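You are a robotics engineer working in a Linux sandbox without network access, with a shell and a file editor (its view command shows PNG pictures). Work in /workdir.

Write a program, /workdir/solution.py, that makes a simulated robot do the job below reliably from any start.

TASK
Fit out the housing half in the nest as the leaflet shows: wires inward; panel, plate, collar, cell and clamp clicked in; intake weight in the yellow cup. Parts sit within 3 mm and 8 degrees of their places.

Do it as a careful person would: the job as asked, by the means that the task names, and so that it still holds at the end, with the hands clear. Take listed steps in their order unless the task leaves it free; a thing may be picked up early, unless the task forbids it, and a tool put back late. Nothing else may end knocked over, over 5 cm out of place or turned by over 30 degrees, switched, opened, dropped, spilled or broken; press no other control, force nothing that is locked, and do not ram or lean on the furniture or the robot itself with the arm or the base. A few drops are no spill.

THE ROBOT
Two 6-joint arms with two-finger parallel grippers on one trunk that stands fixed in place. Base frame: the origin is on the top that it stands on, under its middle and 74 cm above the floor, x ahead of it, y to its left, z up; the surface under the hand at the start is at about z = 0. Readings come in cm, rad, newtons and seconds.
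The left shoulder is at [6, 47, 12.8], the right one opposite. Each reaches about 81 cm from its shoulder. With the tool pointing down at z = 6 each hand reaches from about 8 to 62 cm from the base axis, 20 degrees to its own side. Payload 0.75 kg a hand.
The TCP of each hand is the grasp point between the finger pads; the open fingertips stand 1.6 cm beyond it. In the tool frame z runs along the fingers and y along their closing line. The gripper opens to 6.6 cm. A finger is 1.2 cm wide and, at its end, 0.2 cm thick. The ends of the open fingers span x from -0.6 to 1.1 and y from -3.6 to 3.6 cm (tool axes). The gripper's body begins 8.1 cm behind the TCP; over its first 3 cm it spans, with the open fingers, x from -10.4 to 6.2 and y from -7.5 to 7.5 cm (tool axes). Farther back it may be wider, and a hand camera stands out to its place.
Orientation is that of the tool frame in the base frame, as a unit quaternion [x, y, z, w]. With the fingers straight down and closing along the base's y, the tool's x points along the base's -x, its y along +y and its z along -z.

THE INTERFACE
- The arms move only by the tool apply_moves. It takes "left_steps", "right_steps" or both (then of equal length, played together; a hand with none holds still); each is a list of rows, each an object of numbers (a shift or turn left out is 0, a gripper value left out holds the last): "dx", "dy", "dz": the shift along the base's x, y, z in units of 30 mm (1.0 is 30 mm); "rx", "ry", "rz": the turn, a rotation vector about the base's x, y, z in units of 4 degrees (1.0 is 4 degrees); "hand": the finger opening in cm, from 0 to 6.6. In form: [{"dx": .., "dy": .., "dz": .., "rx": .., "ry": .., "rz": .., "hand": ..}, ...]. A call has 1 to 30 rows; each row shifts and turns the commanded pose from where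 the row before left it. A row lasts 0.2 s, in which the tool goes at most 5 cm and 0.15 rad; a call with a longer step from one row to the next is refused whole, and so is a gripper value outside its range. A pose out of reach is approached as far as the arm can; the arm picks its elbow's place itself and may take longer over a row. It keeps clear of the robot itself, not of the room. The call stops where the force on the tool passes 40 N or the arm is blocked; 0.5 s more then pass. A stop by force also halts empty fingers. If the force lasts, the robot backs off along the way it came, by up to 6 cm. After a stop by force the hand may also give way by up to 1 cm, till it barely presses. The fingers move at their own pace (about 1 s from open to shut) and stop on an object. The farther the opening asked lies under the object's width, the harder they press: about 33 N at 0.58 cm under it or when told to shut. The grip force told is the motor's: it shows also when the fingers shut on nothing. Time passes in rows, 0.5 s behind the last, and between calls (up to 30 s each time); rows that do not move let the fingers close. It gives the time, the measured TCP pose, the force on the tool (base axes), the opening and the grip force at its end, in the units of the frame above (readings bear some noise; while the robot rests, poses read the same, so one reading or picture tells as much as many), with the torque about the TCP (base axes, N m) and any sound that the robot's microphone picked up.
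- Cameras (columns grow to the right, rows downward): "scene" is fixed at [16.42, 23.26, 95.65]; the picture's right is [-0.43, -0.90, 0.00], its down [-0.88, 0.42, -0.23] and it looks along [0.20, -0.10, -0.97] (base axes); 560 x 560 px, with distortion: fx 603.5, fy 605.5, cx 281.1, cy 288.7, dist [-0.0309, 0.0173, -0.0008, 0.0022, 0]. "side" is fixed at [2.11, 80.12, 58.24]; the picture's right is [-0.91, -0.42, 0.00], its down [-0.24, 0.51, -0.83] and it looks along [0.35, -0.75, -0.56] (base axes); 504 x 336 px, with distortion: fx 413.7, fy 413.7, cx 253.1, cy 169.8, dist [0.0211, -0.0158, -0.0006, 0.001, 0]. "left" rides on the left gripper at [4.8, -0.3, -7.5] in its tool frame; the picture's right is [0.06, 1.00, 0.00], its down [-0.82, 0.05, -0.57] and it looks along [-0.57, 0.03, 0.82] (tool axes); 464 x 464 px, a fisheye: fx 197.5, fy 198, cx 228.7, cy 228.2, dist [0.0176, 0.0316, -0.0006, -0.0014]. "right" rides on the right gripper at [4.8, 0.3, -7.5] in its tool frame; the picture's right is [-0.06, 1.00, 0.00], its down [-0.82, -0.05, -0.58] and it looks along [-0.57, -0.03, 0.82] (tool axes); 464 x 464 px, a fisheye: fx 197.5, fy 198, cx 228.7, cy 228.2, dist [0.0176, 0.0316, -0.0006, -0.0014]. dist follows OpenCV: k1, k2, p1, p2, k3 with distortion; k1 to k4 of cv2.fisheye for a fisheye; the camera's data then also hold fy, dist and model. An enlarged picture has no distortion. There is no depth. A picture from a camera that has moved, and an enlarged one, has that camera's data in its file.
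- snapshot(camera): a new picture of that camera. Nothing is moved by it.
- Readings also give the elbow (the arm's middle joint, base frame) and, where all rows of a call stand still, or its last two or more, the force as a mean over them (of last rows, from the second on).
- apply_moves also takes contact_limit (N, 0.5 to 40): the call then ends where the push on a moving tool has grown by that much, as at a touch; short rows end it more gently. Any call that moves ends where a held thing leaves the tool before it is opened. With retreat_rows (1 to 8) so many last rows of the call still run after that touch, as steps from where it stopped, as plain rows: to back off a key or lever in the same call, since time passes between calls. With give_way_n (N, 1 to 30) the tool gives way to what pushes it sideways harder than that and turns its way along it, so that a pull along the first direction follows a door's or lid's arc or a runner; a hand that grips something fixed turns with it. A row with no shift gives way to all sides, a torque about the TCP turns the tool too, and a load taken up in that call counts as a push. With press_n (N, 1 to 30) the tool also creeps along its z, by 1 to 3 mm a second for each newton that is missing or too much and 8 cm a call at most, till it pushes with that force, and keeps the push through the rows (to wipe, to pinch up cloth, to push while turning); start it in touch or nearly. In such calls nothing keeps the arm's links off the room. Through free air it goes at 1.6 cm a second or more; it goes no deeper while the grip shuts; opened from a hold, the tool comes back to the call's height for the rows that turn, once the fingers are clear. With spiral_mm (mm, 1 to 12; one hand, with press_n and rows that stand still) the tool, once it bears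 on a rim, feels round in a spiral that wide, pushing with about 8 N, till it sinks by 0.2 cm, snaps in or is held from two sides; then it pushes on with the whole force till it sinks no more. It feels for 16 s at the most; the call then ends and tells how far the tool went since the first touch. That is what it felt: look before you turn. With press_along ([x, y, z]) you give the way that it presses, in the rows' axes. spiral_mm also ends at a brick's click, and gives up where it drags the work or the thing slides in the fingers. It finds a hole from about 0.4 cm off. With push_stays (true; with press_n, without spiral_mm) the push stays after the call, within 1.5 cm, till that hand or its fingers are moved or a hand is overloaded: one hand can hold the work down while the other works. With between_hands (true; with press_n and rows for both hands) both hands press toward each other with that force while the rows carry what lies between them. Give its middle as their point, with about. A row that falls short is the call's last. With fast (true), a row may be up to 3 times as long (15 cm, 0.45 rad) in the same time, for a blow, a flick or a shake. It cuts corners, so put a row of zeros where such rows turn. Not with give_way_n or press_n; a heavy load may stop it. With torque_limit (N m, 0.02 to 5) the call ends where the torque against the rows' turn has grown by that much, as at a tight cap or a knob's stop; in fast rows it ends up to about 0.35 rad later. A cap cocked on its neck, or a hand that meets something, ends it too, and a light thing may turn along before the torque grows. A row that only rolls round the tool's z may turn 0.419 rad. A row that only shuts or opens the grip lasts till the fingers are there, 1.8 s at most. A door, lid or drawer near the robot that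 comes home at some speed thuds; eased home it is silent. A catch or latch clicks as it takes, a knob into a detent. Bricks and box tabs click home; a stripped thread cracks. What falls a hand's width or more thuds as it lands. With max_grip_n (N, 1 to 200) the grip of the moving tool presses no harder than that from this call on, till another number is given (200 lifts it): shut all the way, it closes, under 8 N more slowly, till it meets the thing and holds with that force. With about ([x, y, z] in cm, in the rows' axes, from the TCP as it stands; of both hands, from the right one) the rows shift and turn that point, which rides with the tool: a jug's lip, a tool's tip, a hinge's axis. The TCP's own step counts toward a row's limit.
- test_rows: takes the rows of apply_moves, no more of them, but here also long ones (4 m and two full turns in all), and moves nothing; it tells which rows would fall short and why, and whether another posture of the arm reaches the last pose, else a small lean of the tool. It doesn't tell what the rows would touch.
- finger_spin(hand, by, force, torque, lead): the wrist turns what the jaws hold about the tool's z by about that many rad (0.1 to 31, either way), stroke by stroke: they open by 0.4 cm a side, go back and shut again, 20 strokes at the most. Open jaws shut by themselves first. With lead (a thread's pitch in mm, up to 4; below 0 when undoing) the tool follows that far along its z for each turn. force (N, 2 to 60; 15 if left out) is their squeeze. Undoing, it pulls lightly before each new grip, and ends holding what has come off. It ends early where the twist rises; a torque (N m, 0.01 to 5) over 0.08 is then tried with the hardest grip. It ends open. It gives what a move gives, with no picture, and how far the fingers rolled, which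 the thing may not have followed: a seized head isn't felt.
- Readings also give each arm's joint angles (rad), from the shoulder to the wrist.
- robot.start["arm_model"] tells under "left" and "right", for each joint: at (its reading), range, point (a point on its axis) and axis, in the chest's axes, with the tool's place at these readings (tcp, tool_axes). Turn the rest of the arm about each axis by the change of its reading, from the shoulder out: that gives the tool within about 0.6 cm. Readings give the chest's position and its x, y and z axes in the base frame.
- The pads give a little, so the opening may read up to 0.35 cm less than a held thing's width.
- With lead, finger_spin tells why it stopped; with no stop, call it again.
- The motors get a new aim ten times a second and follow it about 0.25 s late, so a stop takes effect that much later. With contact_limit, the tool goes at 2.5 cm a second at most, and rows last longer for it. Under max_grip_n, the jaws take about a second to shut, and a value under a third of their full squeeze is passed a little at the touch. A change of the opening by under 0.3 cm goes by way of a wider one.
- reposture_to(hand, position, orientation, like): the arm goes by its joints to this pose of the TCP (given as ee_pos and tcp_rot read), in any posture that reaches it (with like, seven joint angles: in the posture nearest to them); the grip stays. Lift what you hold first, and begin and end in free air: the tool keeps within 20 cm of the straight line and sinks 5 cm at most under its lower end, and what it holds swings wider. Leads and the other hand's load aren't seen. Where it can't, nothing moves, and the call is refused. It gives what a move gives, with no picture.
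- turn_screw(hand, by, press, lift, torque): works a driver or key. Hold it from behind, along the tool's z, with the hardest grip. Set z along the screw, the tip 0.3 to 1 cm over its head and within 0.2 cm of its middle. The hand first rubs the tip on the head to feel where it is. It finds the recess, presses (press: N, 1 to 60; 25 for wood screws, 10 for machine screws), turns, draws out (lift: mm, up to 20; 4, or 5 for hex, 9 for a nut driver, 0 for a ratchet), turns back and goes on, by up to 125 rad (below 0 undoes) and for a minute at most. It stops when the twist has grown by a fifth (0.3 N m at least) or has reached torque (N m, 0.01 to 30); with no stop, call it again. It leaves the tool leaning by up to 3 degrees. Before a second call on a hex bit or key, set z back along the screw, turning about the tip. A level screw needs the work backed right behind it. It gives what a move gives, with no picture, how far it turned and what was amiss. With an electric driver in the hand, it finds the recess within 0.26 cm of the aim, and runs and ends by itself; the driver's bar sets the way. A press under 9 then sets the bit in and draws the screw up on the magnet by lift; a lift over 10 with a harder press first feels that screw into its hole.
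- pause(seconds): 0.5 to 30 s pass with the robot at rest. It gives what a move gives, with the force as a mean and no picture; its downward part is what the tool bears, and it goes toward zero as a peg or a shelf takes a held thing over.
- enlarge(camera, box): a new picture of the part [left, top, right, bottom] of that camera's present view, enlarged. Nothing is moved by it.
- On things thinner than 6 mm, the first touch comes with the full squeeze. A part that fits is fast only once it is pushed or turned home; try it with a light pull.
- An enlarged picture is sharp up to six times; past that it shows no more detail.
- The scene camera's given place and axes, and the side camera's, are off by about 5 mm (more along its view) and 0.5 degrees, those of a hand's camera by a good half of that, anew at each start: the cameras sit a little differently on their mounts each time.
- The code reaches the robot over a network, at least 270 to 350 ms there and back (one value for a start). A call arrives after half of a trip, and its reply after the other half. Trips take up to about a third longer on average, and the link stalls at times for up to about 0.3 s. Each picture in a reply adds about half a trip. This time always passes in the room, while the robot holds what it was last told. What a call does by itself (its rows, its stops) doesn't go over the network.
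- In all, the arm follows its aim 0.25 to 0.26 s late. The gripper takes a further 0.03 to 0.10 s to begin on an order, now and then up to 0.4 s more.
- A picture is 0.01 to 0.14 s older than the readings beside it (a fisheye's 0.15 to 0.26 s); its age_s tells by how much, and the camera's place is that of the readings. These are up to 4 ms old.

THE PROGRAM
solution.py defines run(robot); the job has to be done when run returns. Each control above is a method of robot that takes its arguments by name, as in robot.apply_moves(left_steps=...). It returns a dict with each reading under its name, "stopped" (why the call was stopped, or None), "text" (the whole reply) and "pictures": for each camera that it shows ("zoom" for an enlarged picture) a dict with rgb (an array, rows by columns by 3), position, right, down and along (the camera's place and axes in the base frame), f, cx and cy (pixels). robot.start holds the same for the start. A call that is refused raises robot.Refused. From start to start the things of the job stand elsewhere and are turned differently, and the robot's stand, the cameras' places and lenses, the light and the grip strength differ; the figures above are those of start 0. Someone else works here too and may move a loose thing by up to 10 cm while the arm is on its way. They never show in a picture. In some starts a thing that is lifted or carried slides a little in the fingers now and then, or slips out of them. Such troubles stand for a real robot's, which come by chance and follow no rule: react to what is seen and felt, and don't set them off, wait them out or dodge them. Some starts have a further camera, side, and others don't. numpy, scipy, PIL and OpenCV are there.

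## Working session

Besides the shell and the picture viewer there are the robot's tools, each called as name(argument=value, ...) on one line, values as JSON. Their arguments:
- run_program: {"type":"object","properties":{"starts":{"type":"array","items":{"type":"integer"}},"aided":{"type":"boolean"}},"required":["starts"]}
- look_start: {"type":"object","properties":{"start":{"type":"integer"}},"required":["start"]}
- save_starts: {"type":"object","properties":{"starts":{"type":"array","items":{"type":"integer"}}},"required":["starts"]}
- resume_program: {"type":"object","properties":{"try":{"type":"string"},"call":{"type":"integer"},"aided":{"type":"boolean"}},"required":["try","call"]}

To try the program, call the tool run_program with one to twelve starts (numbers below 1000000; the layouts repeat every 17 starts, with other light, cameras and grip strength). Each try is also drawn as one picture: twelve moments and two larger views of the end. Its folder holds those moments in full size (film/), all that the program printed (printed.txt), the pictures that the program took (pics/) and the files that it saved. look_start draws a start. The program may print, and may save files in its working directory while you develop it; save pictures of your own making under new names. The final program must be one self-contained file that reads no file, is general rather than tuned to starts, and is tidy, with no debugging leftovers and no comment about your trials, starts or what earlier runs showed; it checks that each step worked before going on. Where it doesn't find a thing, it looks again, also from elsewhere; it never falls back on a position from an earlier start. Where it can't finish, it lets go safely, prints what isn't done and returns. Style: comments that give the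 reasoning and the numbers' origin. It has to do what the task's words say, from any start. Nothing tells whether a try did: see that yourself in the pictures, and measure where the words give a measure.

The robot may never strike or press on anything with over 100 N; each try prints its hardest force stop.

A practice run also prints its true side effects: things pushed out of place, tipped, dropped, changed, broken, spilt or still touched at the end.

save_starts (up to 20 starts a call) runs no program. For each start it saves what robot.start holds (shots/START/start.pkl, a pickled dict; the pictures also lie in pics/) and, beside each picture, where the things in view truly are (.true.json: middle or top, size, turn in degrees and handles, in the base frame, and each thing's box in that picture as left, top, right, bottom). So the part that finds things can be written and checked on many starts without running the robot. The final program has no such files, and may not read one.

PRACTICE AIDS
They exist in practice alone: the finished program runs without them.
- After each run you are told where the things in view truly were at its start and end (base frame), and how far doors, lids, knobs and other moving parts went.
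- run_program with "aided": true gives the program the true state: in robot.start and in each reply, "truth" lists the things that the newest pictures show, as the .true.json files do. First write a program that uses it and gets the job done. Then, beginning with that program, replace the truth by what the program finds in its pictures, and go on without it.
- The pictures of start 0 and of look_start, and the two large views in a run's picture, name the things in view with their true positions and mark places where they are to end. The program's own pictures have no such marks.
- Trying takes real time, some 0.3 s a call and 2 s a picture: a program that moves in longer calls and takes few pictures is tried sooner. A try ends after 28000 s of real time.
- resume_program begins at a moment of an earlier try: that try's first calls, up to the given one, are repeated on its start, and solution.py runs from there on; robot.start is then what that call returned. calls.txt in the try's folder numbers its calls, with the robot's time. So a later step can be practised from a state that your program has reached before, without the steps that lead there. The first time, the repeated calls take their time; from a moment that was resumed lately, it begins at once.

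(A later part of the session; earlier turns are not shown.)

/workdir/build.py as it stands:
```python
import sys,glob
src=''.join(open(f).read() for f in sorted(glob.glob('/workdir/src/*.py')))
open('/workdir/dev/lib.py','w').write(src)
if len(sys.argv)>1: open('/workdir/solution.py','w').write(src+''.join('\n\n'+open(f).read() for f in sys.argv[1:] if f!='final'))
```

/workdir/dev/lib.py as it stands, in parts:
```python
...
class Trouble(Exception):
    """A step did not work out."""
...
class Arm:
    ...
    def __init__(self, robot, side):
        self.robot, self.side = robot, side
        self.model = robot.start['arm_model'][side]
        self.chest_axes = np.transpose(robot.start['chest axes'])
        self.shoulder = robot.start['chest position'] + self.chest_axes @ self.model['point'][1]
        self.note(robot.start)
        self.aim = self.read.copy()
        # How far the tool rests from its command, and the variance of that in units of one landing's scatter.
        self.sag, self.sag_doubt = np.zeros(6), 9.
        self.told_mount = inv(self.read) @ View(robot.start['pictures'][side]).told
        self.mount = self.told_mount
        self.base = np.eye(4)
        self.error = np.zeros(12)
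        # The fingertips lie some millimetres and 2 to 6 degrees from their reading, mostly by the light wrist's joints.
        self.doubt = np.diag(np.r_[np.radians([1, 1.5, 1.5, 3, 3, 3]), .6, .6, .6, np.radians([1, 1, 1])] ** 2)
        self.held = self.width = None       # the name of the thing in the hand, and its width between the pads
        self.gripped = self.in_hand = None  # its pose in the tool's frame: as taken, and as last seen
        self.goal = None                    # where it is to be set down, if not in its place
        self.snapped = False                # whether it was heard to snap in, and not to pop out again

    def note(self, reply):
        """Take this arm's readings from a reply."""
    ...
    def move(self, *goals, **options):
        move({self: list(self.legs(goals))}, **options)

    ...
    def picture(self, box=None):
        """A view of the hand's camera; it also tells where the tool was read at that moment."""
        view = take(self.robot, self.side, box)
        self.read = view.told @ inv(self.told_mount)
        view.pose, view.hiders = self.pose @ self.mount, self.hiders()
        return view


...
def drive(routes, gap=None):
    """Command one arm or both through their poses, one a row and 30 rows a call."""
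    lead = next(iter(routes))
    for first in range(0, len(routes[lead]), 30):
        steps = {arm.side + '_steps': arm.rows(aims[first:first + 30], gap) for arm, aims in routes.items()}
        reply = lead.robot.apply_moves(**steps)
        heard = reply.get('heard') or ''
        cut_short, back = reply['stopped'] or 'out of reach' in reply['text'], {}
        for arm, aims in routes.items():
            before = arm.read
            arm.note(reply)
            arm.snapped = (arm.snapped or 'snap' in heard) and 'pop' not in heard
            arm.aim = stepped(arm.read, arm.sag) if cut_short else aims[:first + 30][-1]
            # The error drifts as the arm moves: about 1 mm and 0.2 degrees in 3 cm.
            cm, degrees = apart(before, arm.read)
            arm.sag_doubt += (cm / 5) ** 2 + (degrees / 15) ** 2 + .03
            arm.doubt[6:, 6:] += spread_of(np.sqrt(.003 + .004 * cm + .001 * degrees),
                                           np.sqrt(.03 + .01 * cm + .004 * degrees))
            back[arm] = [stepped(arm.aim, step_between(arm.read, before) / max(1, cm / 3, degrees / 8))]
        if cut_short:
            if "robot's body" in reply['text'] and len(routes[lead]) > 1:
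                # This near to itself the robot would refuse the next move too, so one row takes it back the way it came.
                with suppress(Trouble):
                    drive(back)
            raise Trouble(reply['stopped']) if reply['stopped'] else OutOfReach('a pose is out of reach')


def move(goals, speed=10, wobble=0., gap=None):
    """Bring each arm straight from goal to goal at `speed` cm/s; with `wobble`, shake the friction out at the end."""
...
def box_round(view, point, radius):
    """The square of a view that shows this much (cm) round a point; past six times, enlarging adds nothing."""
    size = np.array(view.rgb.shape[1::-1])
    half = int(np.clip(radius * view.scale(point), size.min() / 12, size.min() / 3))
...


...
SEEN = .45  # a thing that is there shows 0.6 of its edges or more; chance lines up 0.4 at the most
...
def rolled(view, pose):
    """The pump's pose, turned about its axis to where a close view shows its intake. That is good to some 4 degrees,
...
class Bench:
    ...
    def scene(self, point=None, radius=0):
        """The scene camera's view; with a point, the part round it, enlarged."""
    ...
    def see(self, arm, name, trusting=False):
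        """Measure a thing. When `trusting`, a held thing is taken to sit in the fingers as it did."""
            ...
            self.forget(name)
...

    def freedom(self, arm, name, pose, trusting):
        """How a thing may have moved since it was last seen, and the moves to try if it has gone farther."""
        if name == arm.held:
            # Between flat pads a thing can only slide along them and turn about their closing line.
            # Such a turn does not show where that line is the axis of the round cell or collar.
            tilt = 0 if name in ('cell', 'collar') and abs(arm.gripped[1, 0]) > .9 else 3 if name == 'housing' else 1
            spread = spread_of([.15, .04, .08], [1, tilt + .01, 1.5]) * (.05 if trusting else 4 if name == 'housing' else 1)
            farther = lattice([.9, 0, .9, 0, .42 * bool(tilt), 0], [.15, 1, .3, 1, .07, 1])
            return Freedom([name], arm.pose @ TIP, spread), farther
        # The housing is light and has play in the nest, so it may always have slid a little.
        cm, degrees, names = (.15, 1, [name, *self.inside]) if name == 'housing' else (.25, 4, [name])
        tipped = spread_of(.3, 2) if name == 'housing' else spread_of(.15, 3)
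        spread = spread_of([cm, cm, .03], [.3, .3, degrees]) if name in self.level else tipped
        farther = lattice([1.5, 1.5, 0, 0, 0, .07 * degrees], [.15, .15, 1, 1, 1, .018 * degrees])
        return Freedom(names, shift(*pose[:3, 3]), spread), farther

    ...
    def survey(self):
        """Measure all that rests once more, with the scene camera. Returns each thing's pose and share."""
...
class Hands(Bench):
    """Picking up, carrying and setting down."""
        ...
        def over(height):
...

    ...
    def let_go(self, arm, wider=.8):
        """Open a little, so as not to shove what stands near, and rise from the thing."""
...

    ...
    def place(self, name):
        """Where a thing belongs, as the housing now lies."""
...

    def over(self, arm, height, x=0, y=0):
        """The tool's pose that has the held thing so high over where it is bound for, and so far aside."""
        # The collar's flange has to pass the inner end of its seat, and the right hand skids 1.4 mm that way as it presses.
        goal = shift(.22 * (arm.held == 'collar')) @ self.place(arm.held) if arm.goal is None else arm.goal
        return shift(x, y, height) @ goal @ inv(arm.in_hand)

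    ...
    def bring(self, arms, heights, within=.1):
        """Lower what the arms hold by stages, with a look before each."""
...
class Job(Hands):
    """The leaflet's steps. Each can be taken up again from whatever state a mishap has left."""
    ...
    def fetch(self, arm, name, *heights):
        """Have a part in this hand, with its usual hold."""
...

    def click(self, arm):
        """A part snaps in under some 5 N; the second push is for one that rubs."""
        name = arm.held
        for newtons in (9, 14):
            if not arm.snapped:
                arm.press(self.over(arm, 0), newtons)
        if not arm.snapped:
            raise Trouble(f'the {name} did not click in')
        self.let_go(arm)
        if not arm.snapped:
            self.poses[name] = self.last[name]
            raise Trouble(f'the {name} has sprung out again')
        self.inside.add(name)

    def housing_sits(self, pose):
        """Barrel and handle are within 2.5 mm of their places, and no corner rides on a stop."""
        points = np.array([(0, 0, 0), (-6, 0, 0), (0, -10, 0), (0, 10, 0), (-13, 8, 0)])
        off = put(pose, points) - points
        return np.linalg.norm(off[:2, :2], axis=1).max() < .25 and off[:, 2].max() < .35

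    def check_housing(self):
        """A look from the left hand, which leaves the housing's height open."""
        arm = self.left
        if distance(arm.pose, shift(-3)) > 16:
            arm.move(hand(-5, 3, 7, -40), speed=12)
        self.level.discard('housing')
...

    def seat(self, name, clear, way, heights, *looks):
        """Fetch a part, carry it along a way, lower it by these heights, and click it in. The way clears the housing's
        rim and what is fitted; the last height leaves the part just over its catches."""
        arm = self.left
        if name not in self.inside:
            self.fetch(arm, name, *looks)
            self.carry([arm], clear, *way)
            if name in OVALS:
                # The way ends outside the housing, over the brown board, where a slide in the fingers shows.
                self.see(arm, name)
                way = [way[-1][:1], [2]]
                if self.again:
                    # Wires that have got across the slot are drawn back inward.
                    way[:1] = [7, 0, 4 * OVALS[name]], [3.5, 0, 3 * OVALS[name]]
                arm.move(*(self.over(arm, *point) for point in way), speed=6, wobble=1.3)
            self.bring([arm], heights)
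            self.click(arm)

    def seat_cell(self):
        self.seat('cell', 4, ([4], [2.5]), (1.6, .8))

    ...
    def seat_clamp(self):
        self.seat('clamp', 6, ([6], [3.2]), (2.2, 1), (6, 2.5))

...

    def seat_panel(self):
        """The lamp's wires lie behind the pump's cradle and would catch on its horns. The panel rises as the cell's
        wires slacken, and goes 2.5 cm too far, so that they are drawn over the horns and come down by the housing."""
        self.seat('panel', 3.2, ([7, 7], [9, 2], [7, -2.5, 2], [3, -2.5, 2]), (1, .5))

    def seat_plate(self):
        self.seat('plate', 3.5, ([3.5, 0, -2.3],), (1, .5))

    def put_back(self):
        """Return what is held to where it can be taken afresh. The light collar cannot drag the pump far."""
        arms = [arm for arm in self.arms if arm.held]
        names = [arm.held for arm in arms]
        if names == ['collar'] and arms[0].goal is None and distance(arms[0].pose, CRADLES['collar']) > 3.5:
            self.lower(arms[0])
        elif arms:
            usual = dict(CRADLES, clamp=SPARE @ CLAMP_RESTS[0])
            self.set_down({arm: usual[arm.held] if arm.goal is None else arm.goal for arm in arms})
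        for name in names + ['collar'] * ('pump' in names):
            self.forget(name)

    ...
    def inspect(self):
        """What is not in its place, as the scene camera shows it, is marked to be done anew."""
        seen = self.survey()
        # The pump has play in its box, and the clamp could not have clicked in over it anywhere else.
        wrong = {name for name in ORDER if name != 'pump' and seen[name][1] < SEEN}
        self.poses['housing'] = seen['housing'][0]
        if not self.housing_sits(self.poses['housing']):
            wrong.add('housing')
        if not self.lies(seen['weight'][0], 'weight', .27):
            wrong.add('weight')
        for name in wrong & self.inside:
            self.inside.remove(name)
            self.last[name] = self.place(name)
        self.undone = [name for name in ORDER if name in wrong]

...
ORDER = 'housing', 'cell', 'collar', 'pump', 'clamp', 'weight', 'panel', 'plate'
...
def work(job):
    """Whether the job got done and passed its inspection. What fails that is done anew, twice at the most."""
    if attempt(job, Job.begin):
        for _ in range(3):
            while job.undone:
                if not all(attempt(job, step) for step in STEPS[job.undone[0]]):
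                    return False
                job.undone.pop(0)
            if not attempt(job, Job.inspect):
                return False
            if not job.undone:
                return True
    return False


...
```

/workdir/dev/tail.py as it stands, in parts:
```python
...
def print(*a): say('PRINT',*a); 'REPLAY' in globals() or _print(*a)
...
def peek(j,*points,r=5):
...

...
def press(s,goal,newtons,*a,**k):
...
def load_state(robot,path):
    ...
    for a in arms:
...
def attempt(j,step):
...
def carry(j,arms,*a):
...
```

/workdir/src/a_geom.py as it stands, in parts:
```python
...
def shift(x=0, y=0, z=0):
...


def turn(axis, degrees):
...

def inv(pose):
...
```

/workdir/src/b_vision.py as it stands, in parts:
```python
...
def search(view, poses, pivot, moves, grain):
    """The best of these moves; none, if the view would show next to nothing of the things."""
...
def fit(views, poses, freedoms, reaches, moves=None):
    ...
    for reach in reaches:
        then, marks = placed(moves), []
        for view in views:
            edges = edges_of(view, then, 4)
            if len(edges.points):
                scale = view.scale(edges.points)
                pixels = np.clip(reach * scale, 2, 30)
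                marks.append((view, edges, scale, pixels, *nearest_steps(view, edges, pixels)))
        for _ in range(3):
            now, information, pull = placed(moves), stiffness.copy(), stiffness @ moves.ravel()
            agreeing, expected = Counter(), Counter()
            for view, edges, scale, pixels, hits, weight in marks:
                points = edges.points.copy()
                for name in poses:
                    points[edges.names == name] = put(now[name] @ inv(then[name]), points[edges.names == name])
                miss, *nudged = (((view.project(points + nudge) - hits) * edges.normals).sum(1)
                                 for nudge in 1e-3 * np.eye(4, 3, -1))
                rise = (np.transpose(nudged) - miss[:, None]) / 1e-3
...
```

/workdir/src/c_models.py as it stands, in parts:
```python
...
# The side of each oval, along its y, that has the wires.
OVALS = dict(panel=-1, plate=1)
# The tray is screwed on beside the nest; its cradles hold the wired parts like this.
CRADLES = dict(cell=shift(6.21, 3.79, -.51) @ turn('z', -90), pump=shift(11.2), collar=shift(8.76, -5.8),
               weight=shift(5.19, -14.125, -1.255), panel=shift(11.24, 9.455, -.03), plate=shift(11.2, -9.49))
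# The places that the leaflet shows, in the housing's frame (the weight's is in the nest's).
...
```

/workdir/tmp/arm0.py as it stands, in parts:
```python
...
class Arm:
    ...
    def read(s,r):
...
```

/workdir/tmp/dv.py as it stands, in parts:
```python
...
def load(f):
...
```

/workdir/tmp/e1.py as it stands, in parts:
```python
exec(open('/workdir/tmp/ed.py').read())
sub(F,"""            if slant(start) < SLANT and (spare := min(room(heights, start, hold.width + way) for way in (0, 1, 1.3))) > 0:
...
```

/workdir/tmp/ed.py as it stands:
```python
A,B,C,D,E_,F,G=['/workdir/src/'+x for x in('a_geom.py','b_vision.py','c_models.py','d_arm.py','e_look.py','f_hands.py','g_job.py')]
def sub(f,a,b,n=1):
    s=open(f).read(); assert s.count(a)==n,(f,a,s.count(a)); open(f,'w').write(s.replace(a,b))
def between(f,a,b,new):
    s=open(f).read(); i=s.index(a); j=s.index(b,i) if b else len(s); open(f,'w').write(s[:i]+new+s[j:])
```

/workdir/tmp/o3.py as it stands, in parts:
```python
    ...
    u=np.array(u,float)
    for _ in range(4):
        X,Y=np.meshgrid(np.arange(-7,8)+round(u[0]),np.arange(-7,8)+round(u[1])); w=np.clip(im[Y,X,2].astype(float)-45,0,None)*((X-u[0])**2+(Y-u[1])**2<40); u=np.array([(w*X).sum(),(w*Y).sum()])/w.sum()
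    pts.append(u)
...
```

```bash
cd /workdir && cat > tmp/wtest.py <<'EOF'
def wires(j,tag):
    r=j.robot.calls[-1][2]; out=[]
    for t in r.get('truth') or []:
        if 'cell wire' in t['name']:
            c=np.unique((np.array(t['corners'])-[35.5,10,3]).round(1),axis=0); c=c[c[:,0]>-6.5]
            out.append(t['name'][0]+' '+' '.join('(%.1f %.1f %.1f)'%tuple(p) for p in c))
        if t['name']=='red lamp wire': out.append('lamp mid x %.1f'%(t['centre'][0]-35.5))
        if t['name']=='leaded lamp plate': out.append('plate %s t%s'%((np.array(t['centre'])-[35.5,10,3]).round(1),t['tilt']))
    print(tag,' | '.join(sorted(out)))
def cycle(j,tag,way,back=True):
    a=j.left
    j.carry([a],3.2,*way); a.move(j.over(a,2),j.over(a,1.1),speed=6,wobble=1.3)
    v=a.picture(); a.picture(box_round(v,np.array([0,7,-1]),5.5)); j.scene(); wires(j,tag)
    if back: a.move(j.over(a,3),j.over(a,7,2),j.over(a,6,7),j.over(a,3.2,11),speed=8)
EOF
cat > tmp/main.py <<'EOF'
def main(robot):
    j,k=load_state(robot,'/workdir/runs/041_start210/state_175.pkl')
    j.fetch(j.left,'panel')
    V=dict(V1=([7,7],[9,2],[7,-2.5,2],[9,0,-6],[4.2,0,-6],[3.5,0,-2]),
           V2=([7,7,-1],[8,3,-5],[4.2,0,-5],[5,-2.5,2],[3]),
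           V0=([7,7],[9,2],[7,-2.5,2],[3,-2.5,2],[3]),
           V3=([7,7],[9,2],[7,-2.5,2],[8,3,-1],[6,7,-4],[4,0,-4],[3,0,-1]),
           V4=([4,7,-3],[4,0,-4],[3,0,-1]))
    for k,w in V.items(): cycle(j,k,w)
EOF
python3 build.py dev/tail.py tmp/wtest.py tmp/main.py
```

```text
(no output)
```

resume_program(try="041_start210", call=175, aided=true)

```text
start 210: the program ran to its end; ended at 656 s after 46 calls; force stops 0; side effects: fit panel is still touched; picture: runs/042_start210/film.png
truly, at the start (base frame, cm): bare housing half middle [27.6, 32.0, 0.8], turned -61.0 degrees; leaded pump middle [46.7, 9.7, 3.0], turned -90.0 degrees; piped intake weight middle [40.7, -3.6, 1.7], turned 90.0 degrees; leaded switch panel middle [46.7, 19.4, 3.0], turned -90.0 degrees; leaded lamp plate middle [46.7, 0.5, 3.0], turned -90.0 degrees; leaded battery cell middle [41.7, 13.8, 2.5], turned -180.0 degrees; piped bottle collar middle [44.3, 4.2, 3.0], turned -90.0 degrees; pump clamp middle [18.9, 26.5, 1.3], turned -123.0 degrees; short intake tube middle [41.2, 1.4, 2.0]; crank case middle [35.5, -13.5, 3.6], turned -90.0 degrees; large motor middle [44.0, -13.5, 3.2], turned -90.0 degrees; short feed tube middle [46.9, 5.0, 3.3]; diaphragm holder middle [27.0, -16.5, 0.7], turned -90.0 degrees; wobble plate middle [37.0, -21.5, 0.9], turned -90.0 degrees; black cell wire middle [43.6, 11.7, 1.7]; red cell wire middle [43.4, 12.2, 1.7]
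truly, at the end (base frame, cm): bare housing half middle [29.6, 9.9, 2.0], turned -89.0 degrees; leaded pump middle [35.5, 9.8, 3.0], turned -90.0 degrees; piped intake weight middle [29.5, -3.7, 1.7], turned 89.0 degrees; leaded switch panel middle [46.0, 19.7, 6.2], turned -90.0 degrees; leaded lamp plate middle [46.8, 0.5, 3.0], turned -87.0 degrees; leaded battery cell middle [25.6, 18.1, 2.5], turned -89.0 degrees; piped bottle collar middle [33.2, 4.2, 3.0], turned -88.0 degrees; pump clamp middle [35.5, 11.3, 3.4], turned -90.0 degrees; red motor wire middle [42.2, 15.8, 4.3]; black motor wire middle [40.6, 16.2, 4.4]; black lamp wire middle [48.1, 12.5, 3.0]; black cell wire middle [37.6, 17.5, 3.7]; red lamp wire middle [48.5, 12.4, 2.8]; red cell wire middle [37.0, 17.8, 3.9]; sprayer leaflet middle [64.9, 18.0, 13.3], turned -90.0 degrees; short feed tube middle [35.8, 5.0, 3.3]
V1 b (1.7 4.9 0.2) (3.0 6.9 0.4) | lamp mid x 9.0 | plate [11.3 -9.5  0. ] t5 | r (-1.1 3.7 1.9) (-0.9 9.4 1.8)
V2 b (1.9 7.1 -1.3) (2.0 8.5 -0.1) | lamp mid x 8.8 | plate [11.3 -9.5  0. ] t5 | r (-1.7 4.1 2.5) (-1.0 9.2 1.7) (-0.2 4.3 1.3)
V0 b (0.9 5.6 -1.6) (1.9 8.6 -0.9) | lamp mid x 8.0 | plate [11.3 -9.5  0. ] t5 | r (-2.2 4.0 2.8) (-0.9 9.1 1.8) (-0.7 4.0 1.6)
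V3 b (0.1 4.9 -1.5) (1.9 8.2 -0.9) | lamp mid x 9.1 | plate [11.3 -9.5  0. ] t5 | r (-2.5 3.9 2.2) (-0.9 9.1 1.9) (-0.8 4.1 1.3)
V4 b (0.6 5.4 -1.5) (1.7 8.5 -1.1) | lamp mid x 9.1 | plate [11.3 -9.5  0. ] t5 | r (-0.7 4.4 1.0) (0.9 6.0 -0.2)
```

```bash
cd /workdir; ls runs/042_start210/pics/*zoom.png | tail -5; python3 tmp/mont.py tmp/m.png 3 500 r $(ls runs/042_start210/pics/*zoom.png | tail -5); cat runs/042_start210/log.txt | cut -c1-150 | tail -12
```

```text
runs/042_start210/pics/231_zoom.png
runs/042_start210/pics/238_zoom.png
runs/042_start210/pics/245_zoom.png
runs/042_start210/pics/252_zoom.png
runs/042_start210/pics/259_zoom.png
180 fit 1 v2 housing 0.62/60 [0.1  0.   0.   0.04 0.01 0.92] | panel 0.99/182 [11.19  9.46 -0.03 -0.03 -0.01 -2.41] | nest 0.66/89 [ 0.02 -0.03 -0.05 
181 settle 1 [-0.09 -0.04 -0.19]
182 fit 2 v1 housing 0.50/48 [ 0.09 -0.01  0.    0.    0.02  0.83] | nest 0.75/82 [0.01 0.02 0.03 0.01 0.   0.08]
182 fit 3 v1 housing 0.51/45 [ 0.03 -0.03  0.   -0.04  0.01  0.68] | nest 0.75/82 [ 0.01  0.02  0.03 -0.   -0.    0.08]
183 fit 4 v2 housing 0.48/46 [ 0.08 -0.02  0.   -0.01  0.02  0.75] | panel 0.96/189 [11.18  9.42 -0.04  0.19 -0.01 -2.66] | nest 0.59/86 [-0.02  0.01 
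184 settle 1 [-0.12  0.06 -0.05]
185 fingers left 0 -> 0.49 tip [ 11.51   9.41   1.2   -0.06  25.13 177.29]
192 PRINT V1 b (1.7 4.9 0.2) (3.0 6.9 0.4) | lamp mid x 9.0 | plate [11.3 -9.5  0. ] t5 | r (-1.1 3.7 1.9) (-0.9 9.4 1.8)
199 PRINT V2 b (1.9 7.1 -1.3) (2.0 8.5 -0.1) | lamp mid x 8.8 | plate [11.3 -9.5  0. ] t5 | r (-1.7 4.1 2.5) (-1.0 9.2 1.7) (-0.2 4.3 1.3)
206 PRINT V0 b (0.9 5.6 -1.6) (1.9 8.6 -0.9) | lamp mid x 8.0 | plate [11.3 -9.5  0. ] t5 | r (-2.2 4.0 2.8) (-0.9 9.1 1.8) (-0.7 4.0 1.6)
213 PRINT V3 b (0.1 4.9 -1.5) (1.9 8.2 -0.9) | lamp mid x 9.1 | plate [11.3 -9.5  0. ] t5 | r (-2.5 3.9 2.2) (-0.9 9.1 1.9) (-0.8 4.1 1.3)
220 PRINT V4 b (0.6 5.4 -1.5) (1.7 8.5 -1.1) | lamp mid x 9.1 | plate [11.3 -9.5  0. ] t5 | r (-0.7 4.4 1.0) (0.9 6.0 -0.2)
```

View /workdir/tmp/m.png

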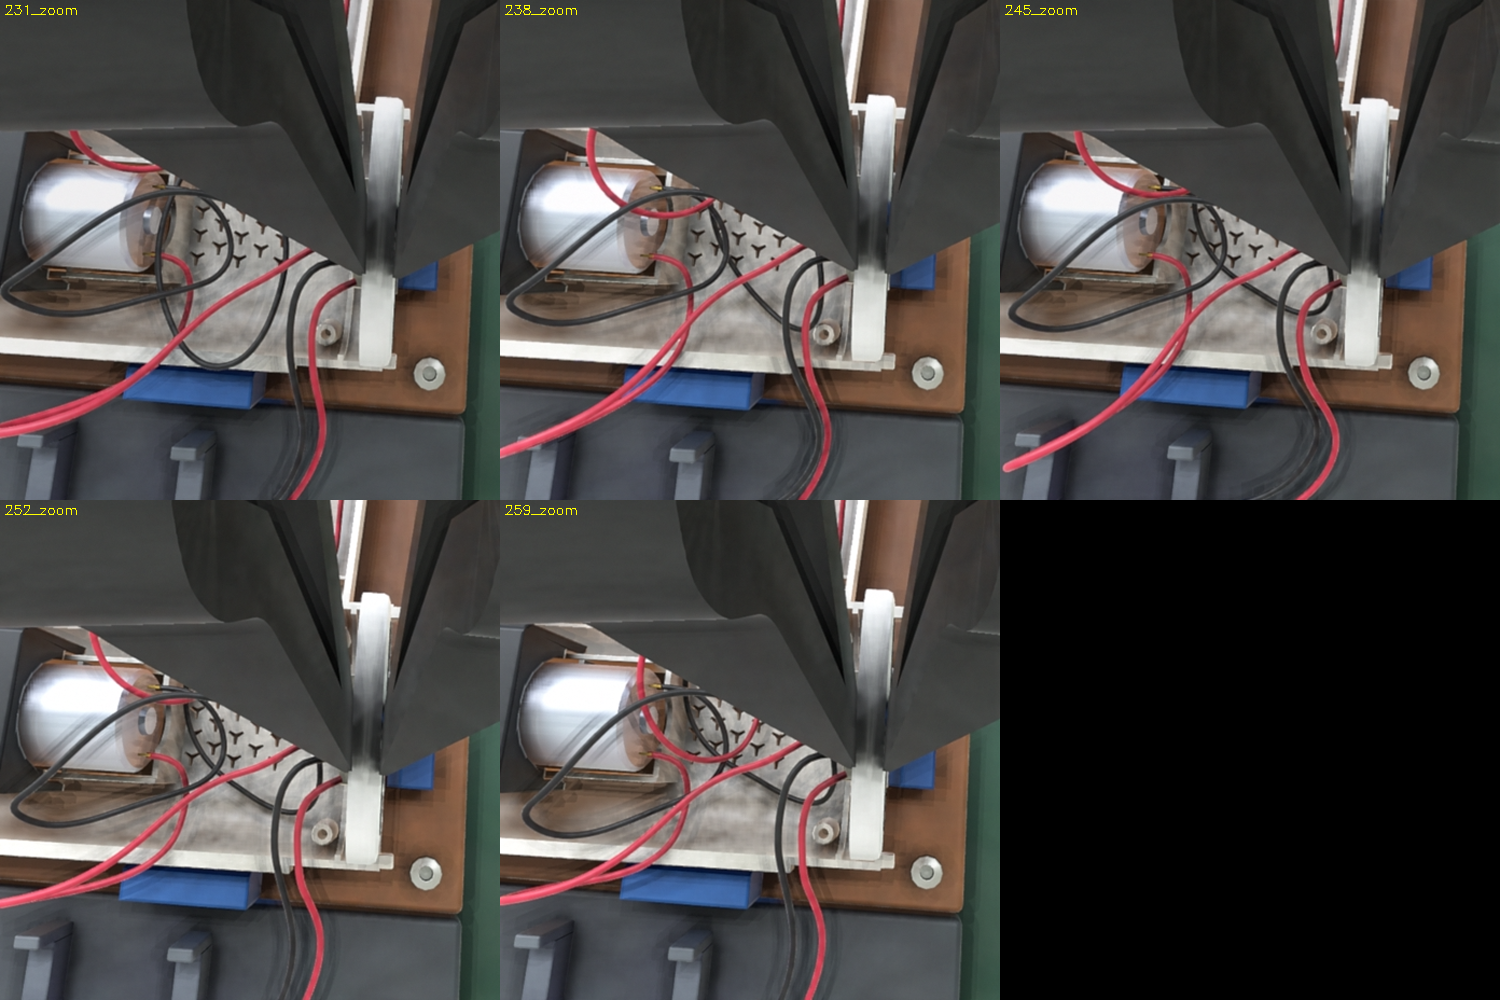

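```bash
cd /workdir && cat > tmp/e4.py <<'EOF'
exec(open('/workdir/tmp/ed.py').read())
sub(D,"        self.snapped = False                # whether it was heard to snap in, and not to pop out again\n",
"""        self.snapped = False                # whether it was heard to snap in
        self.popped = False                 # whether some part was heard to spring out
""")
sub(D,"            arm.snapped = (arm.snapped or 'snap' in heard) and 'pop' not in heard\n",
"            arm.snapped, arm.popped = arm.snapped or 'snap' in heard, arm.popped or 'pop' in heard\n")
sub(E_,"""            # Such a turn does not show where that line is the axis of the round cell or collar.
            tilt = 0 if name in ('cell', 'collar') and abs(arm.gripped[1, 0]) > .9 else 3 if name == 'housing' else 1
""","""            # Such a turn does not show where that line is the axis of a round part, or of an oval, seen edge-on.
            blind = name in AXES and abs(arm.gripped[1, AXES[name]]) > .9
            tilt = 0 if blind else 3 if name == 'housing' else 1
""")
sub(C,"OVALS = dict(panel=-1, plate=1)\n","OVALS = dict(panel=-1, plate=1)\n# Which of their own axes the round and oval parts lie round.\nAXES = dict(cell=0, collar=0, panel=1, plate=1)\n")
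sub(F,"""    def over(self, arm, height, x=0, y=0):
        \"\"\"The tool's pose that has the held thing so high over where it is bound for, and so far aside.\"\"\"
""","""    def over(self, arm, height, x=0, y=0, roll=0):
        \"\"\"The tool's pose that has the held thing so high over where it is bound for, so far aside, and so rolled.\"\"\"
""")
sub(F,"return shift(x, y, height) @ goal @ inv(arm.in_hand)","return shift(x, y, height) @ goal @ turn('y', roll) @ inv(arm.in_hand)")
between(G,"    def click(self, arm):","    def housing_sits",'''    def click(self, arm):
        """A part snaps in under some 5 N; the second push is for one that rubs. An oval may be rolled unseen in the
        fingers by more than the 8 degrees that its catches take, so it is also rocked both ways."""
        name = arm.held
        for newtons, roll in [(9, 0), (14, 0)] + [(9, 8), (9, -8)] * (name in OVALS):
            if not arm.snapped:
                arm.press(self.over(arm, 0, roll=roll), newtons)
        if not arm.snapped:
            raise Trouble(f'the {name} did not click in')
        self.inside.add(name)
        self.heed_pop('panel')
        self.let_go(arm)
        self.heed_pop(name)
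        if name not in self.inside:
            raise Trouble(f'the {name} has sprung out again')

    def heed_pop(self, suspect):
        """A pop tells that a part has sprung out, but not which. As the fingers open, it is the one that they held.
        At other times it is the panel, the only one that slack wires can get under."""
        if suspect in self.inside and (self.left.popped or self.right.popped):
            self.left.popped = self.right.popped = False
            self.inside.remove(suspect)
            self.poses[suspect] = self.place(suspect)

''')
between(G,"    def seat(self, name, clear","    def seat_cell",'''    def seat(self, name, clear, way, heights, looks=(2.2,), onward=()):
        """Fetch a part, carry it along a way, lower it by these heights, and click it in. The way clears the housing's
        rim and what is fitted; the last height leaves the part just over its catches. A white part's way ends
        outside the housing, over the brown board, where a slide in the fingers shows; from there it goes `onward`."""
        arm = self.left
        if name not in self.inside:
            self.fetch(arm, name, looks)
            self.carry([arm], clear, *way)
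            if onward:
                self.see(arm, name)
                arm.move(*(self.over(arm, *point) for point in onward), speed=6, wobble=1.3)
            self.bring([arm], heights)
            self.click(arm)

''')
sub(G,"self.seat('clamp', 6, ([6], [3.2]), (2.2, 1), (6, 2.5))","self.seat('clamp', 6, ([6], [3.2]), (2.2, 1), looks=(6, 2.5))")
between(G,"    def seat_panel(self):","    def put_back",'''    def seat_panel(self):
        """The lamp's wires lie behind the pump's cradle and would catch on its horns. The panel rises as the cell's
        wires slacken, and goes 2.5 cm too far, so that they are drawn over the horns and come down by the housing.
        The cell's wires have 11 cm to spare, which would fall across the slot; so the panel comes down over the pump,
        6 cm farther in, and lays them there."""
        self.seat('panel', 3.2, ([7, 7], [9, 2], [7, -2.5, 2]), (1, .5), onward=([9, 0, -6], [4.2, 0, -6], [3.5, 0, -2], [2]))

    def seat_plate(self):
        """Its wires are nearly stretched. Should it not go in, they are drawn inward all the same."""
        inward = ([7, 0, 4], [3.5, 0, 3]) if self.again else ([3.5],)
        self.seat('plate', 3.5, ([3.5, 0, -2.3],), (1, .5), onward=(*inward, [2]))

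''')
sub(G,"""        \"\"\"What is not in its place, as the scene camera shows it, is marked to be done anew.\"\"\"
        seen = self.survey()
        # The pump has play in its box, and the clamp could not have clicked in over it anywhere else.
        wrong = {name for name in ORDER if name != 'pump' and seen[name][1] < SEEN}
""","""        \"\"\"What has sprung out, or is not in its place as the scene camera shows it, is marked to be done anew.\"\"\"
        seen = self.survey()
        self.heed_pop('panel')
        # The pump has play in its box, and the clamp could not have clicked in over it anywhere else.
        wrong = {name for name in ORDER if name != 'pump' and seen[name][1] < SEEN} | {'panel'} - self.inside
""")
sub(G,"done anew, twice at the most","done anew, three times at the most")
sub(G,"        for _ in range(3):\n            while job.undone","        for _ in range(4):\n            while job.undone")
EOF
python3 tmp/e4.py; cat > tmp/main.py <<'EOF'
def main(robot):
    j,k=load_state(robot,'/workdir/runs/041_start210/state_175.pkl')
    for a in j.arms: a.popped=False
    _click=Job.click; n=[0]
    def click(j,arm):
        n[0]+=1
        if arm.held=='panel': wires(j,'before click')
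        if n[0]==1:   # leave the panel loose, as if it had sprung out
            j.inside.add('panel'); j.let_go(arm); return
        if n[0]==2: arm.popped=True
        _click(j,arm)
    Job.click=click
    _pick=Hands.pick
    def pick(j,arm,name,hold,*a,**k):
        _pick(j,arm,name,hold._replace(grip=turn('y',-13)@hold.grip) if name=='plate' else hold,*a,**k)
        if name=='plate': arm.gripped=arm.in_hand=arm.in_hand@turn('y',-13)
    Hands.pick=pick
    j.undone=['panel','plate']; Job.begin=lambda j:None
    print(work(j)); attempt(j,Job.finish); j.scene(); peek(j,(-2,-9,0),(0,5,0),r=8)
EOF
python3 build.py dev/tail.py tmp/wtest.py tmp/main.py
```

```text
(no output)
```

resume_program(try="041_start210", call=175, aided=true)

```text
start 210: the program ran to its end; ended at 798 s after 104 calls; force stops 0; side effects: none; picture: runs/043_start210/film.png
truly, at the start (base frame, cm): bare housing half middle [27.6, 32.0, 0.8], turned -61.0 degrees; leaded pump middle [46.7, 9.7, 3.0], turned -90.0 degrees; piped intake weight middle [40.7, -3.6, 1.7], turned 90.0 degrees; leaded switch panel middle [46.7, 19.4, 3.0], turned -90.0 degrees; leaded lamp plate middle [46.7, 0.5, 3.0], turned -90.0 degrees; leaded battery cell middle [41.7, 13.8, 2.5], turned -180.0 degrees; piped bottle collar middle [44.3, 4.2, 3.0], turned -90.0 degrees; pump clamp middle [18.9, 26.5, 1.3], turned -123.0 degrees; short intake tube middle [41.2, 1.4, 2.0]; crank case middle [35.5, -13.5, 3.6], turned -90.0 degrees; large motor middle [44.0, -13.5, 3.2], turned -90.0 degrees; short feed tube middle [46.9, 5.0, 3.3]; diaphragm holder middle [27.0, -16.5, 0.7], turned -90.0 degrees; wobble plate middle [37.0, -21.5, 0.9], turned -90.0 degrees; black cell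 wire middle [43.6, 11.7, 1.7]; red cell wire middle [43.4, 12.2, 1.7]
truly, at the end (base frame, cm): bare housing half middle [29.7, 10.1, 2.0], turned -91.0 degrees; leaded pump middle [35.6, 9.8, 3.0], turned -91.0 degrees; piped intake weight middle [29.4, -3.6, 1.7], turned 89.0 degrees; leaded switch panel middle [35.8, 19.4, 3.0], turned -91.0 degrees; leaded lamp plate middle [35.5, 0.5, 3.0], turned -89.0 degrees; leaded battery cell middle [25.8, 18.4, 2.5], turned -90.0 degrees; piped bottle collar middle [33.1, 4.3, 3.0], turned -90.0 degrees; pump clamp middle [35.6, 11.4, 3.4], turned -91.0 degrees; diaphragm holder middle [27.0, -16.5, 0.7], turned -90.0 degrees; wobble plate middle [37.0, -21.5, 0.9], turned -90.0 degrees; crank case middle [35.5, -13.5, 3.6], turned -90.0 degrees; brass cam middle [45.0, -21.5, 0.6], turned -90.0 degrees; valve plate middle [44.5, -43.5, 0.6], turned -90.0 degrees; large motor middle [44.0, -13.5, 3.2], turned -90.0 degrees; pump head middle [44.5, -52.5, 1.2], turned -90.0 degrees; short intake tube middle [30.0, 1.5, 2.1]
before click b (1.0 4.7 0.1) (3.0 6.4 0.5) | lamp mid x 8.6 | plate [11.3 -9.5  0. ] t5 | r (0.6 5.1 0.1) (1.8 6.5 0.4)
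seat_plate: the plate did not click in
faults ['panel']
before click b (1.8 4.6 0.2) (3.3 6.5 0.2) | lamp mid x 5.2 | plate [-0.1 -9.5  0. ] t0 | r (0.7 6.3 -1.5) (2.4 8.0 -0.7)
faults []
True
```

```bash
cd /workdir; grep "STEP\|PRINT\|press\|heard" runs/043_start210/log.txt | cut -c1-130; python3 tmp/tr.py 043_start210 plate,housing | fold -w 1500 | head; python3 tmp/mont.py tmp/m.png 2 600 r $(ls runs/043_start210/pics/*zoom.png | tail -2)
```

```text
175 STEP <lambda>
175 STEP seat_panel
196 PRINT before click b (1.0 4.7 0.1) (3.0 6.4 0.5) | lamp mid x 8.6 | plate [11.3 -9.5  0. ] t5 | r (0.6 5.1 0.1) (1.8 6.5 0.4)
198 STEP seat_plate
221 press 9 False off [-0.14 -0.17  0.28]
222 press 14 False off [-0.1  -0.03  0.3 ]
223 press 9 False off [-0.34 -0.14  0.23]
224 press 9 False off [0.   0.01 0.15]
224 PRINT seat_plate: the plate did not click in
239 press 9 False off [-0.12 -0.05  0.25]
240 press 14 False off [-0.18  0.02  0.27]
241 press 9 False off [-0.38 -0.16  0.27]
242 TEXT None heard: snap
242 press 9 True off [-0.09 -0.05  0.11]
244 STEP inspect
249 PRINT faults ['panel']
249 STEP seat_panel
268 PRINT before click b (1.8 4.6 0.2) (3.3 6.5 0.2) | lamp mid x 5.2 | plate [-0.1 -9.5  0. ] t0 | r (0.7 6.3 -1.5) (2.4 8.0 -0.7
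269 TEXT None heard: snap
269 press 9 True off [-0.22 -0.04 -0.08]
271 STEP inspect
276 PRINT faults []
276 PRINT True
276 STEP finish
plate 175:[11.2 -9.5 0.0] 0 t1 183:[11.3 -9.5 0.0] 0 t2 184:[11.3 -9.5 0.0] 3 t5 193:[11.3 -9.5 0.0] 2 t5 206:[11.3 -9.5 0.0] 1 t5 208:[11.3 -9.5 2.5] 1 t5 209:[-0.7 -11.8 4.1] 1 t17 212:[0.0 -9.2 1.9] 0 t18 215:[-0.2 -9.3 1.2] 0 t18 218:[-0.2 -9.4 0.4] 0 t18 219:[-0.2 -9.3 0.5] 0 t18 220:[-0.2 -9.3 0.4] 0 t18 221:[-0.2 -9.5 0.3] 0 t18 222:[-0.2 -9.5 0.3] 0 t17 223:[-0.4 -9.5 0.3] 0 t21 224:[0.0 -9.4 0.2] 0 t8 226:[-0.3 -9.2 2.6] 0 t8 227:[0.0 -11.8 3.4] 0 t16 230:[-0.3 -9.3 1.9] -1 t16 234:[-0.4 -9.4 1.0] -1 t15 237:[-0.3 -9.5 0.6] -1 t15 238:[-0.4 -9.4 0.6] -1 t15 239:[-0.4 -9.5 0.3] -1 t16 240:[-0.5 -9.4 0.3] -1 t14 241:[-0.6 -9.6 0.3] -1 t18 242:[-0.2 -9.5 0.2] 0 t3 243:[-0.3 -9.5 0.0] 0 t0 268:[-0.1 -9.5 0.0] 0 t0 269:[0.0 -9.5 0.1] 1 t0 270:[0.0 -9.5 0.0] 1 t0
housing 175:[-5.9 -0.1 -1.0] 1 t0 192:[-5.9 0.0 -1.0] 1 t0 196:[-6.0 0.1 -1.0] 0 t0 221:[-5.9 0.0 -1.0] 0 t0 224:[-5.9 0.1 -1.0] 0 t0 226:[-6.1 0.2 -1.0] -1 t0 239:[-6.1 0.1 -1.0] -1 t0 240:[-6.1 0.2 -1.0] -1 t0 241:[-6.0 0.1 -1.0] -1 t0 242:[-5.9 0.2 -0.8] -2 t1 243:[-5.9 0.2 -1.0] -2 t0 256:[-6.0 0.2 -1.0] -2 t0 268:[-5.9 0.2 -1.0] -1 t0 269:[-5.8 0.1 -1.0] -1 t0
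```

View /workdir/tmp/m.png

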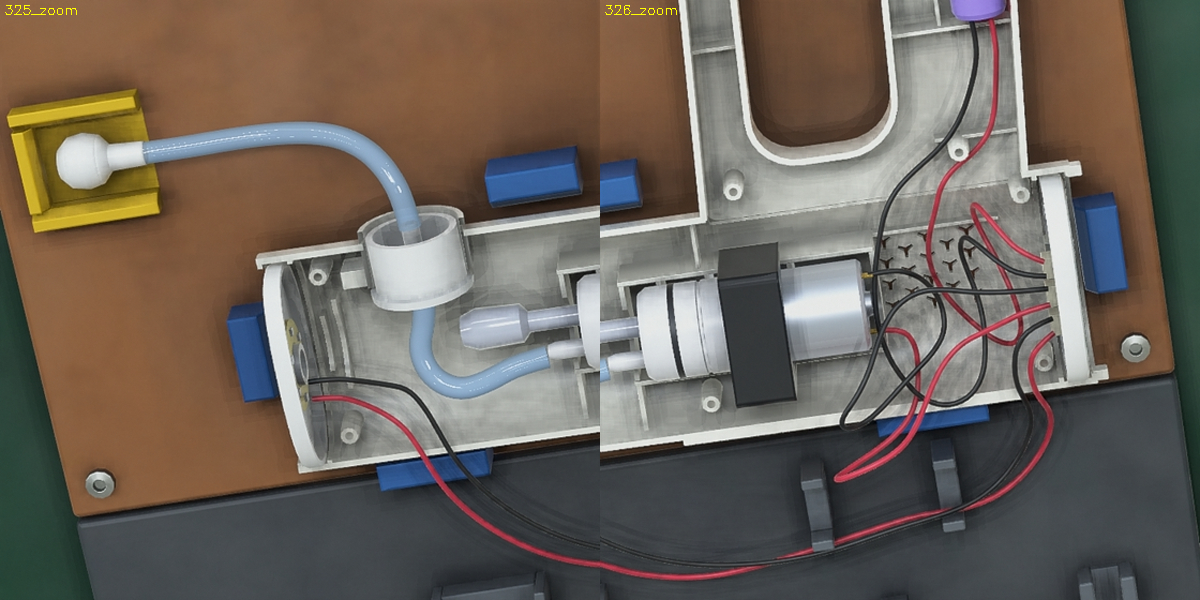

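```bash
cd /workdir && cat > tmp/hs.py <<'EOF'
import glob,re,pickle,numpy as np
P=np.array([(0,-9.5),(0,9.5),(-9.9,8.2),(-6,0)])
def worst(x,y,a):
    a=np.radians(a); return np.linalg.norm(np.array([x,y])+a*P[:,::-1]*[-1,1],axis=1).max()
first,later,ends=[],[],[]
for d in sorted(glob.glob('/workdir/runs/035*')+glob.glob('/workdir/runs/04[01]*')):
    L=open(d+'/log.txt').read().split('\n'); k=0; pend=False; last=None; ins=False
    for l in L:
        if 'fingers left 3.5 ' in l: pend=True; last=None
        m=re.search(r'fit \d+ v\d housing \S+ \[(.*?)\]',l)
        if m: last=[float(v) for v in m[1].split()]
        if pend and last and ('STEP' in l or 'PRINT' in l):
            (later if k else first).append((last[0],last[1],last[5],worst(last[0],last[1],last[5]))); k+=1; pend=False
        if 'faults' in l:
            C=pickle.load(open(d+'/calls.pkl','rb')); n=int(l.split()[0]); T={}
            for i in (n-2,n-1,n):
                T.update({t['name']:np.array(t['centre'][:2])-[35.5,10] for t in C[i][2].get('truth') or []})
            print(d[-12:],'survey %.2f %.2f %.2f worst %.2f'%(last[0],last[1],last[5],worst(last[0],last[1],last[5])),'| plate est %.2f true'%(last[0]+np.radians(last[5])*9.5),T['leaded lamp plate'].round(1),'cell est y %.2f true'%(8.2+last[1]-np.radians(last[5])*9.9),T['leaded battery cell'].round(1),'pump',T['leaded pump'].round(1))
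np.set_printoptions(precision=2,suppress=True)
for n,a in(('first',first),('later',later)):
    a=np.array(a); print(n,len(a),'median',np.median(a,0),'sd',a.std(0),np.sort(a[:,3]))
EOF
python3 tmp/hs.py
```

```text
035_start102 survey -0.00 0.08 0.20 worst 0.09 | plate est 0.03 true [ 0.  -9.5] cell est y 8.25 true [-9.9  8.2] pump [ 0.  -0.2]
035_start103 survey 0.03 -0.03 -0.65 worst 0.15 | plate est -0.08 true [-0.1 -9.6] cell est y 8.28 true [-9.8  8.3] pump [ 0.  -0.3]
035_start105 survey 0.01 -0.05 -1.14 worst 0.23 | plate est -0.18 true [-0.2 -9.6] cell est y 8.35 true [-9.7  8.4] pump [ 0.  -0.3]
035_start106 survey -0.05 0.04 -0.57 worst 0.15 | plate est -0.14 true [-0.2 -9.5] cell est y 8.34 true [-9.9  8.4] pump [-0.1 -0.2]
035_start107 survey -0.10 0.08 -0.52 worst 0.20 | plate est -0.19 true [-0.2 -9.5] cell est y 8.37 true [-9.9  8.4] pump [-0.1 -0.1]
035_start108 survey -0.04 0.04 -0.62 worst 0.15 | plate est -0.14 true [-0.1 -9.5] cell est y 8.35 true [-9.9  8.4] pump [ 0.  -0.2]
035_start109 survey -0.10 0.09 -0.46 worst 0.20 | plate est -0.18 true [-0.2 -9.5] cell est y 8.37 true [-9.9  8.4] pump [-0.1 -0.1]
035_start110 survey 0.06 0.07 -0.53 worst 0.21 | plate est -0.03 true [ 0.  -9.5] cell est y 8.36 true [-9.8  8.4] pump [ 0.1 -0.1]
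035_start111 survey 0.07 -0.08 -0.00 worst 0.11 | plate est 0.07 true [ 0.1 -9.6] cell est y 8.12 true [-9.8  8.1] pump [ 0.1 -0.4]
035_start112 survey 0.11 -0.06 0.06 worst 0.13 | plate est 0.12 true [ 0.1 -9.6] cell est y 8.13 true [-9.8  8.1] pump [ 0.1 -0.3]
040_start120 survey -0.08 0.05 -0.72 worst 0.21 | plate est -0.20 true [-0.2 -9.5] cell est y 8.37 true [-9.9  8.4] pump [-0.1 -0.2]
040_start121 survey -0.00 0.09 0.06 worst 0.09 | plate est 0.01 true [ 0.  -9.5] cell est y 8.28 true [-9.9  8.3] pump [ 0.  -0.2]
040_start122 survey 0.07 -0.08 0.04 worst 0.11 | plate est 0.08 true [ 0.1 -9.6] cell est y 8.11 true [-9.9  8.1] pump [ 0.  -0.3]
040_start125 survey -0.07 0.08 -0.03 worst 0.11 | plate est -0.07 true [-0.1 -9.4] cell est y 8.29 true [-10.    8.3] pump [-0.1 -0.1]
040_start126 survey 0.04 0.02 0.22 worst 0.08 | plate est 0.08 true [ 0.1 -9.5] cell est y 8.18 true [-9.9  8.2] pump [ 0.  -0.2]
040_start128 survey -0.08 0.07 -0.34 worst 0.15 | plate est -0.14 true [-0.2 -9.4] cell est y 8.33 true [-9.9  8.4] pump [-0.1 -0.2]
040_start129 survey -0.06 0.10 -0.12 worst 0.13 | plate est -0.08 true [-0.1 -9.5] cell est y 8.32 true [-9.9  8.3] pump [-0.1 -0.1]
040_start131 survey -0.00 -0.06 -0.29 worst 0.08 | plate est -0.05 true [-0.1 -9.6] cell est y 8.19 true [-9.9  8.2] pump [ 0.  -0.3]
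041_start200 survey 0.04 0.11 -0.06 worst 0.13 | plate est 0.03 true [ 0.  -9.5] cell est y 8.32 true [-9.9  8.3] pump [ 0.  -0.1]
041_start201 survey 0.09 0.05 0.39 worst 0.16 | plate est 0.15 true [ 0.2 -9.5] cell est y 8.18 true [-9.9  8.2] pump [ 0.1 -0.2]
041_start202 survey -0.15 -0.04 -1.05 worst 0.33 | plate est -0.32 true [-0.3 -9.6] cell est y 8.34 true [-9.9  8.4] pump [-0.2 -0.3]
041_start203 survey -0.04 0.07 -0.72 worst 0.20 | plate est -0.16 true [-0.2 -9.5] cell est y 8.39 true [-9.8  8.4] pump [ 0.  -0.1]
041_start204 survey -0.08 0.06 -0.47 worst 0.17 | plate est -0.16 true [-0.2 -9.4] cell est y 8.34 true [-9.9  8.4] pump [-0.1 -0.2]
041_start205 survey -0.04 0.06 -0.18 worst 0.09 | plate est -0.07 true [-0.1 -9.5] cell est y 8.29 true [-9.9  8.3] pump [ 0.  -0.2]
041_start206 survey -0.01 -0.02 0.22 worst 0.07 | plate est 0.03 true [ 0.  -9.6] cell est y 8.14 true [-10.    8.1] pump [ 0.  -0.3]
041_start207 survey -0.03 -0.06 -0.84 worst 0.18 | plate est -0.17 true [-0.2 -9.6] cell est y 8.29 true [-9.8  8.3] pump [-0.1 -0.3]
041_start208 survey -0.04 0.07 -0.93 worst 0.25 | plate est -0.19 true [-0.2 -9.5] cell est y 8.43 true [-9.8  8.5] pump [-0.1 -0.2]
041_start209 survey -0.14 0.05 -1.35 worst 0.37 | plate est -0.36 true [-0.4 -9.5] cell est y 8.48 true [-9.9  8.5] pump [-0.1 -0.2]
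041_start211 survey -0.16 0.05 -1.86 worst 0.47 | plate est -0.47 true [-0.5 -9.5] cell est y 8.57 true [-9.8  8.6] pump [-0.2 -0.2]
041_start211 survey -0.02 0.09 0.38 worst 0.12 | plate est 0.04 true [ 0.  -9.5] cell est y 8.22 true [-10.    8.2] pump [ 0.  -0.2]
first 36 median [0.07 0.06 0.3  0.16] sd [0.06 0.04 0.25 0.07] [0.01 0.05 0.05 0.06 0.06 0.07 0.07 0.1  0.11 0.12 0.12 0.12 0.12 0.12
 0.13 0.13 0.14 0.14 0.17 0.17 0.18 0.18 0.19 0.19 0.19 0.19 0.19 0.2
 0.21 0.22 0.23 0.23 0.24 0.26 0.27 0.32]
later 9 median [0.01 0.06 0.16 0.08] sd [0.04 0.04 0.11 0.04] [0.02 0.07 0.07 0.07 0.08 0.09 0.11 0.15 0.16]
```

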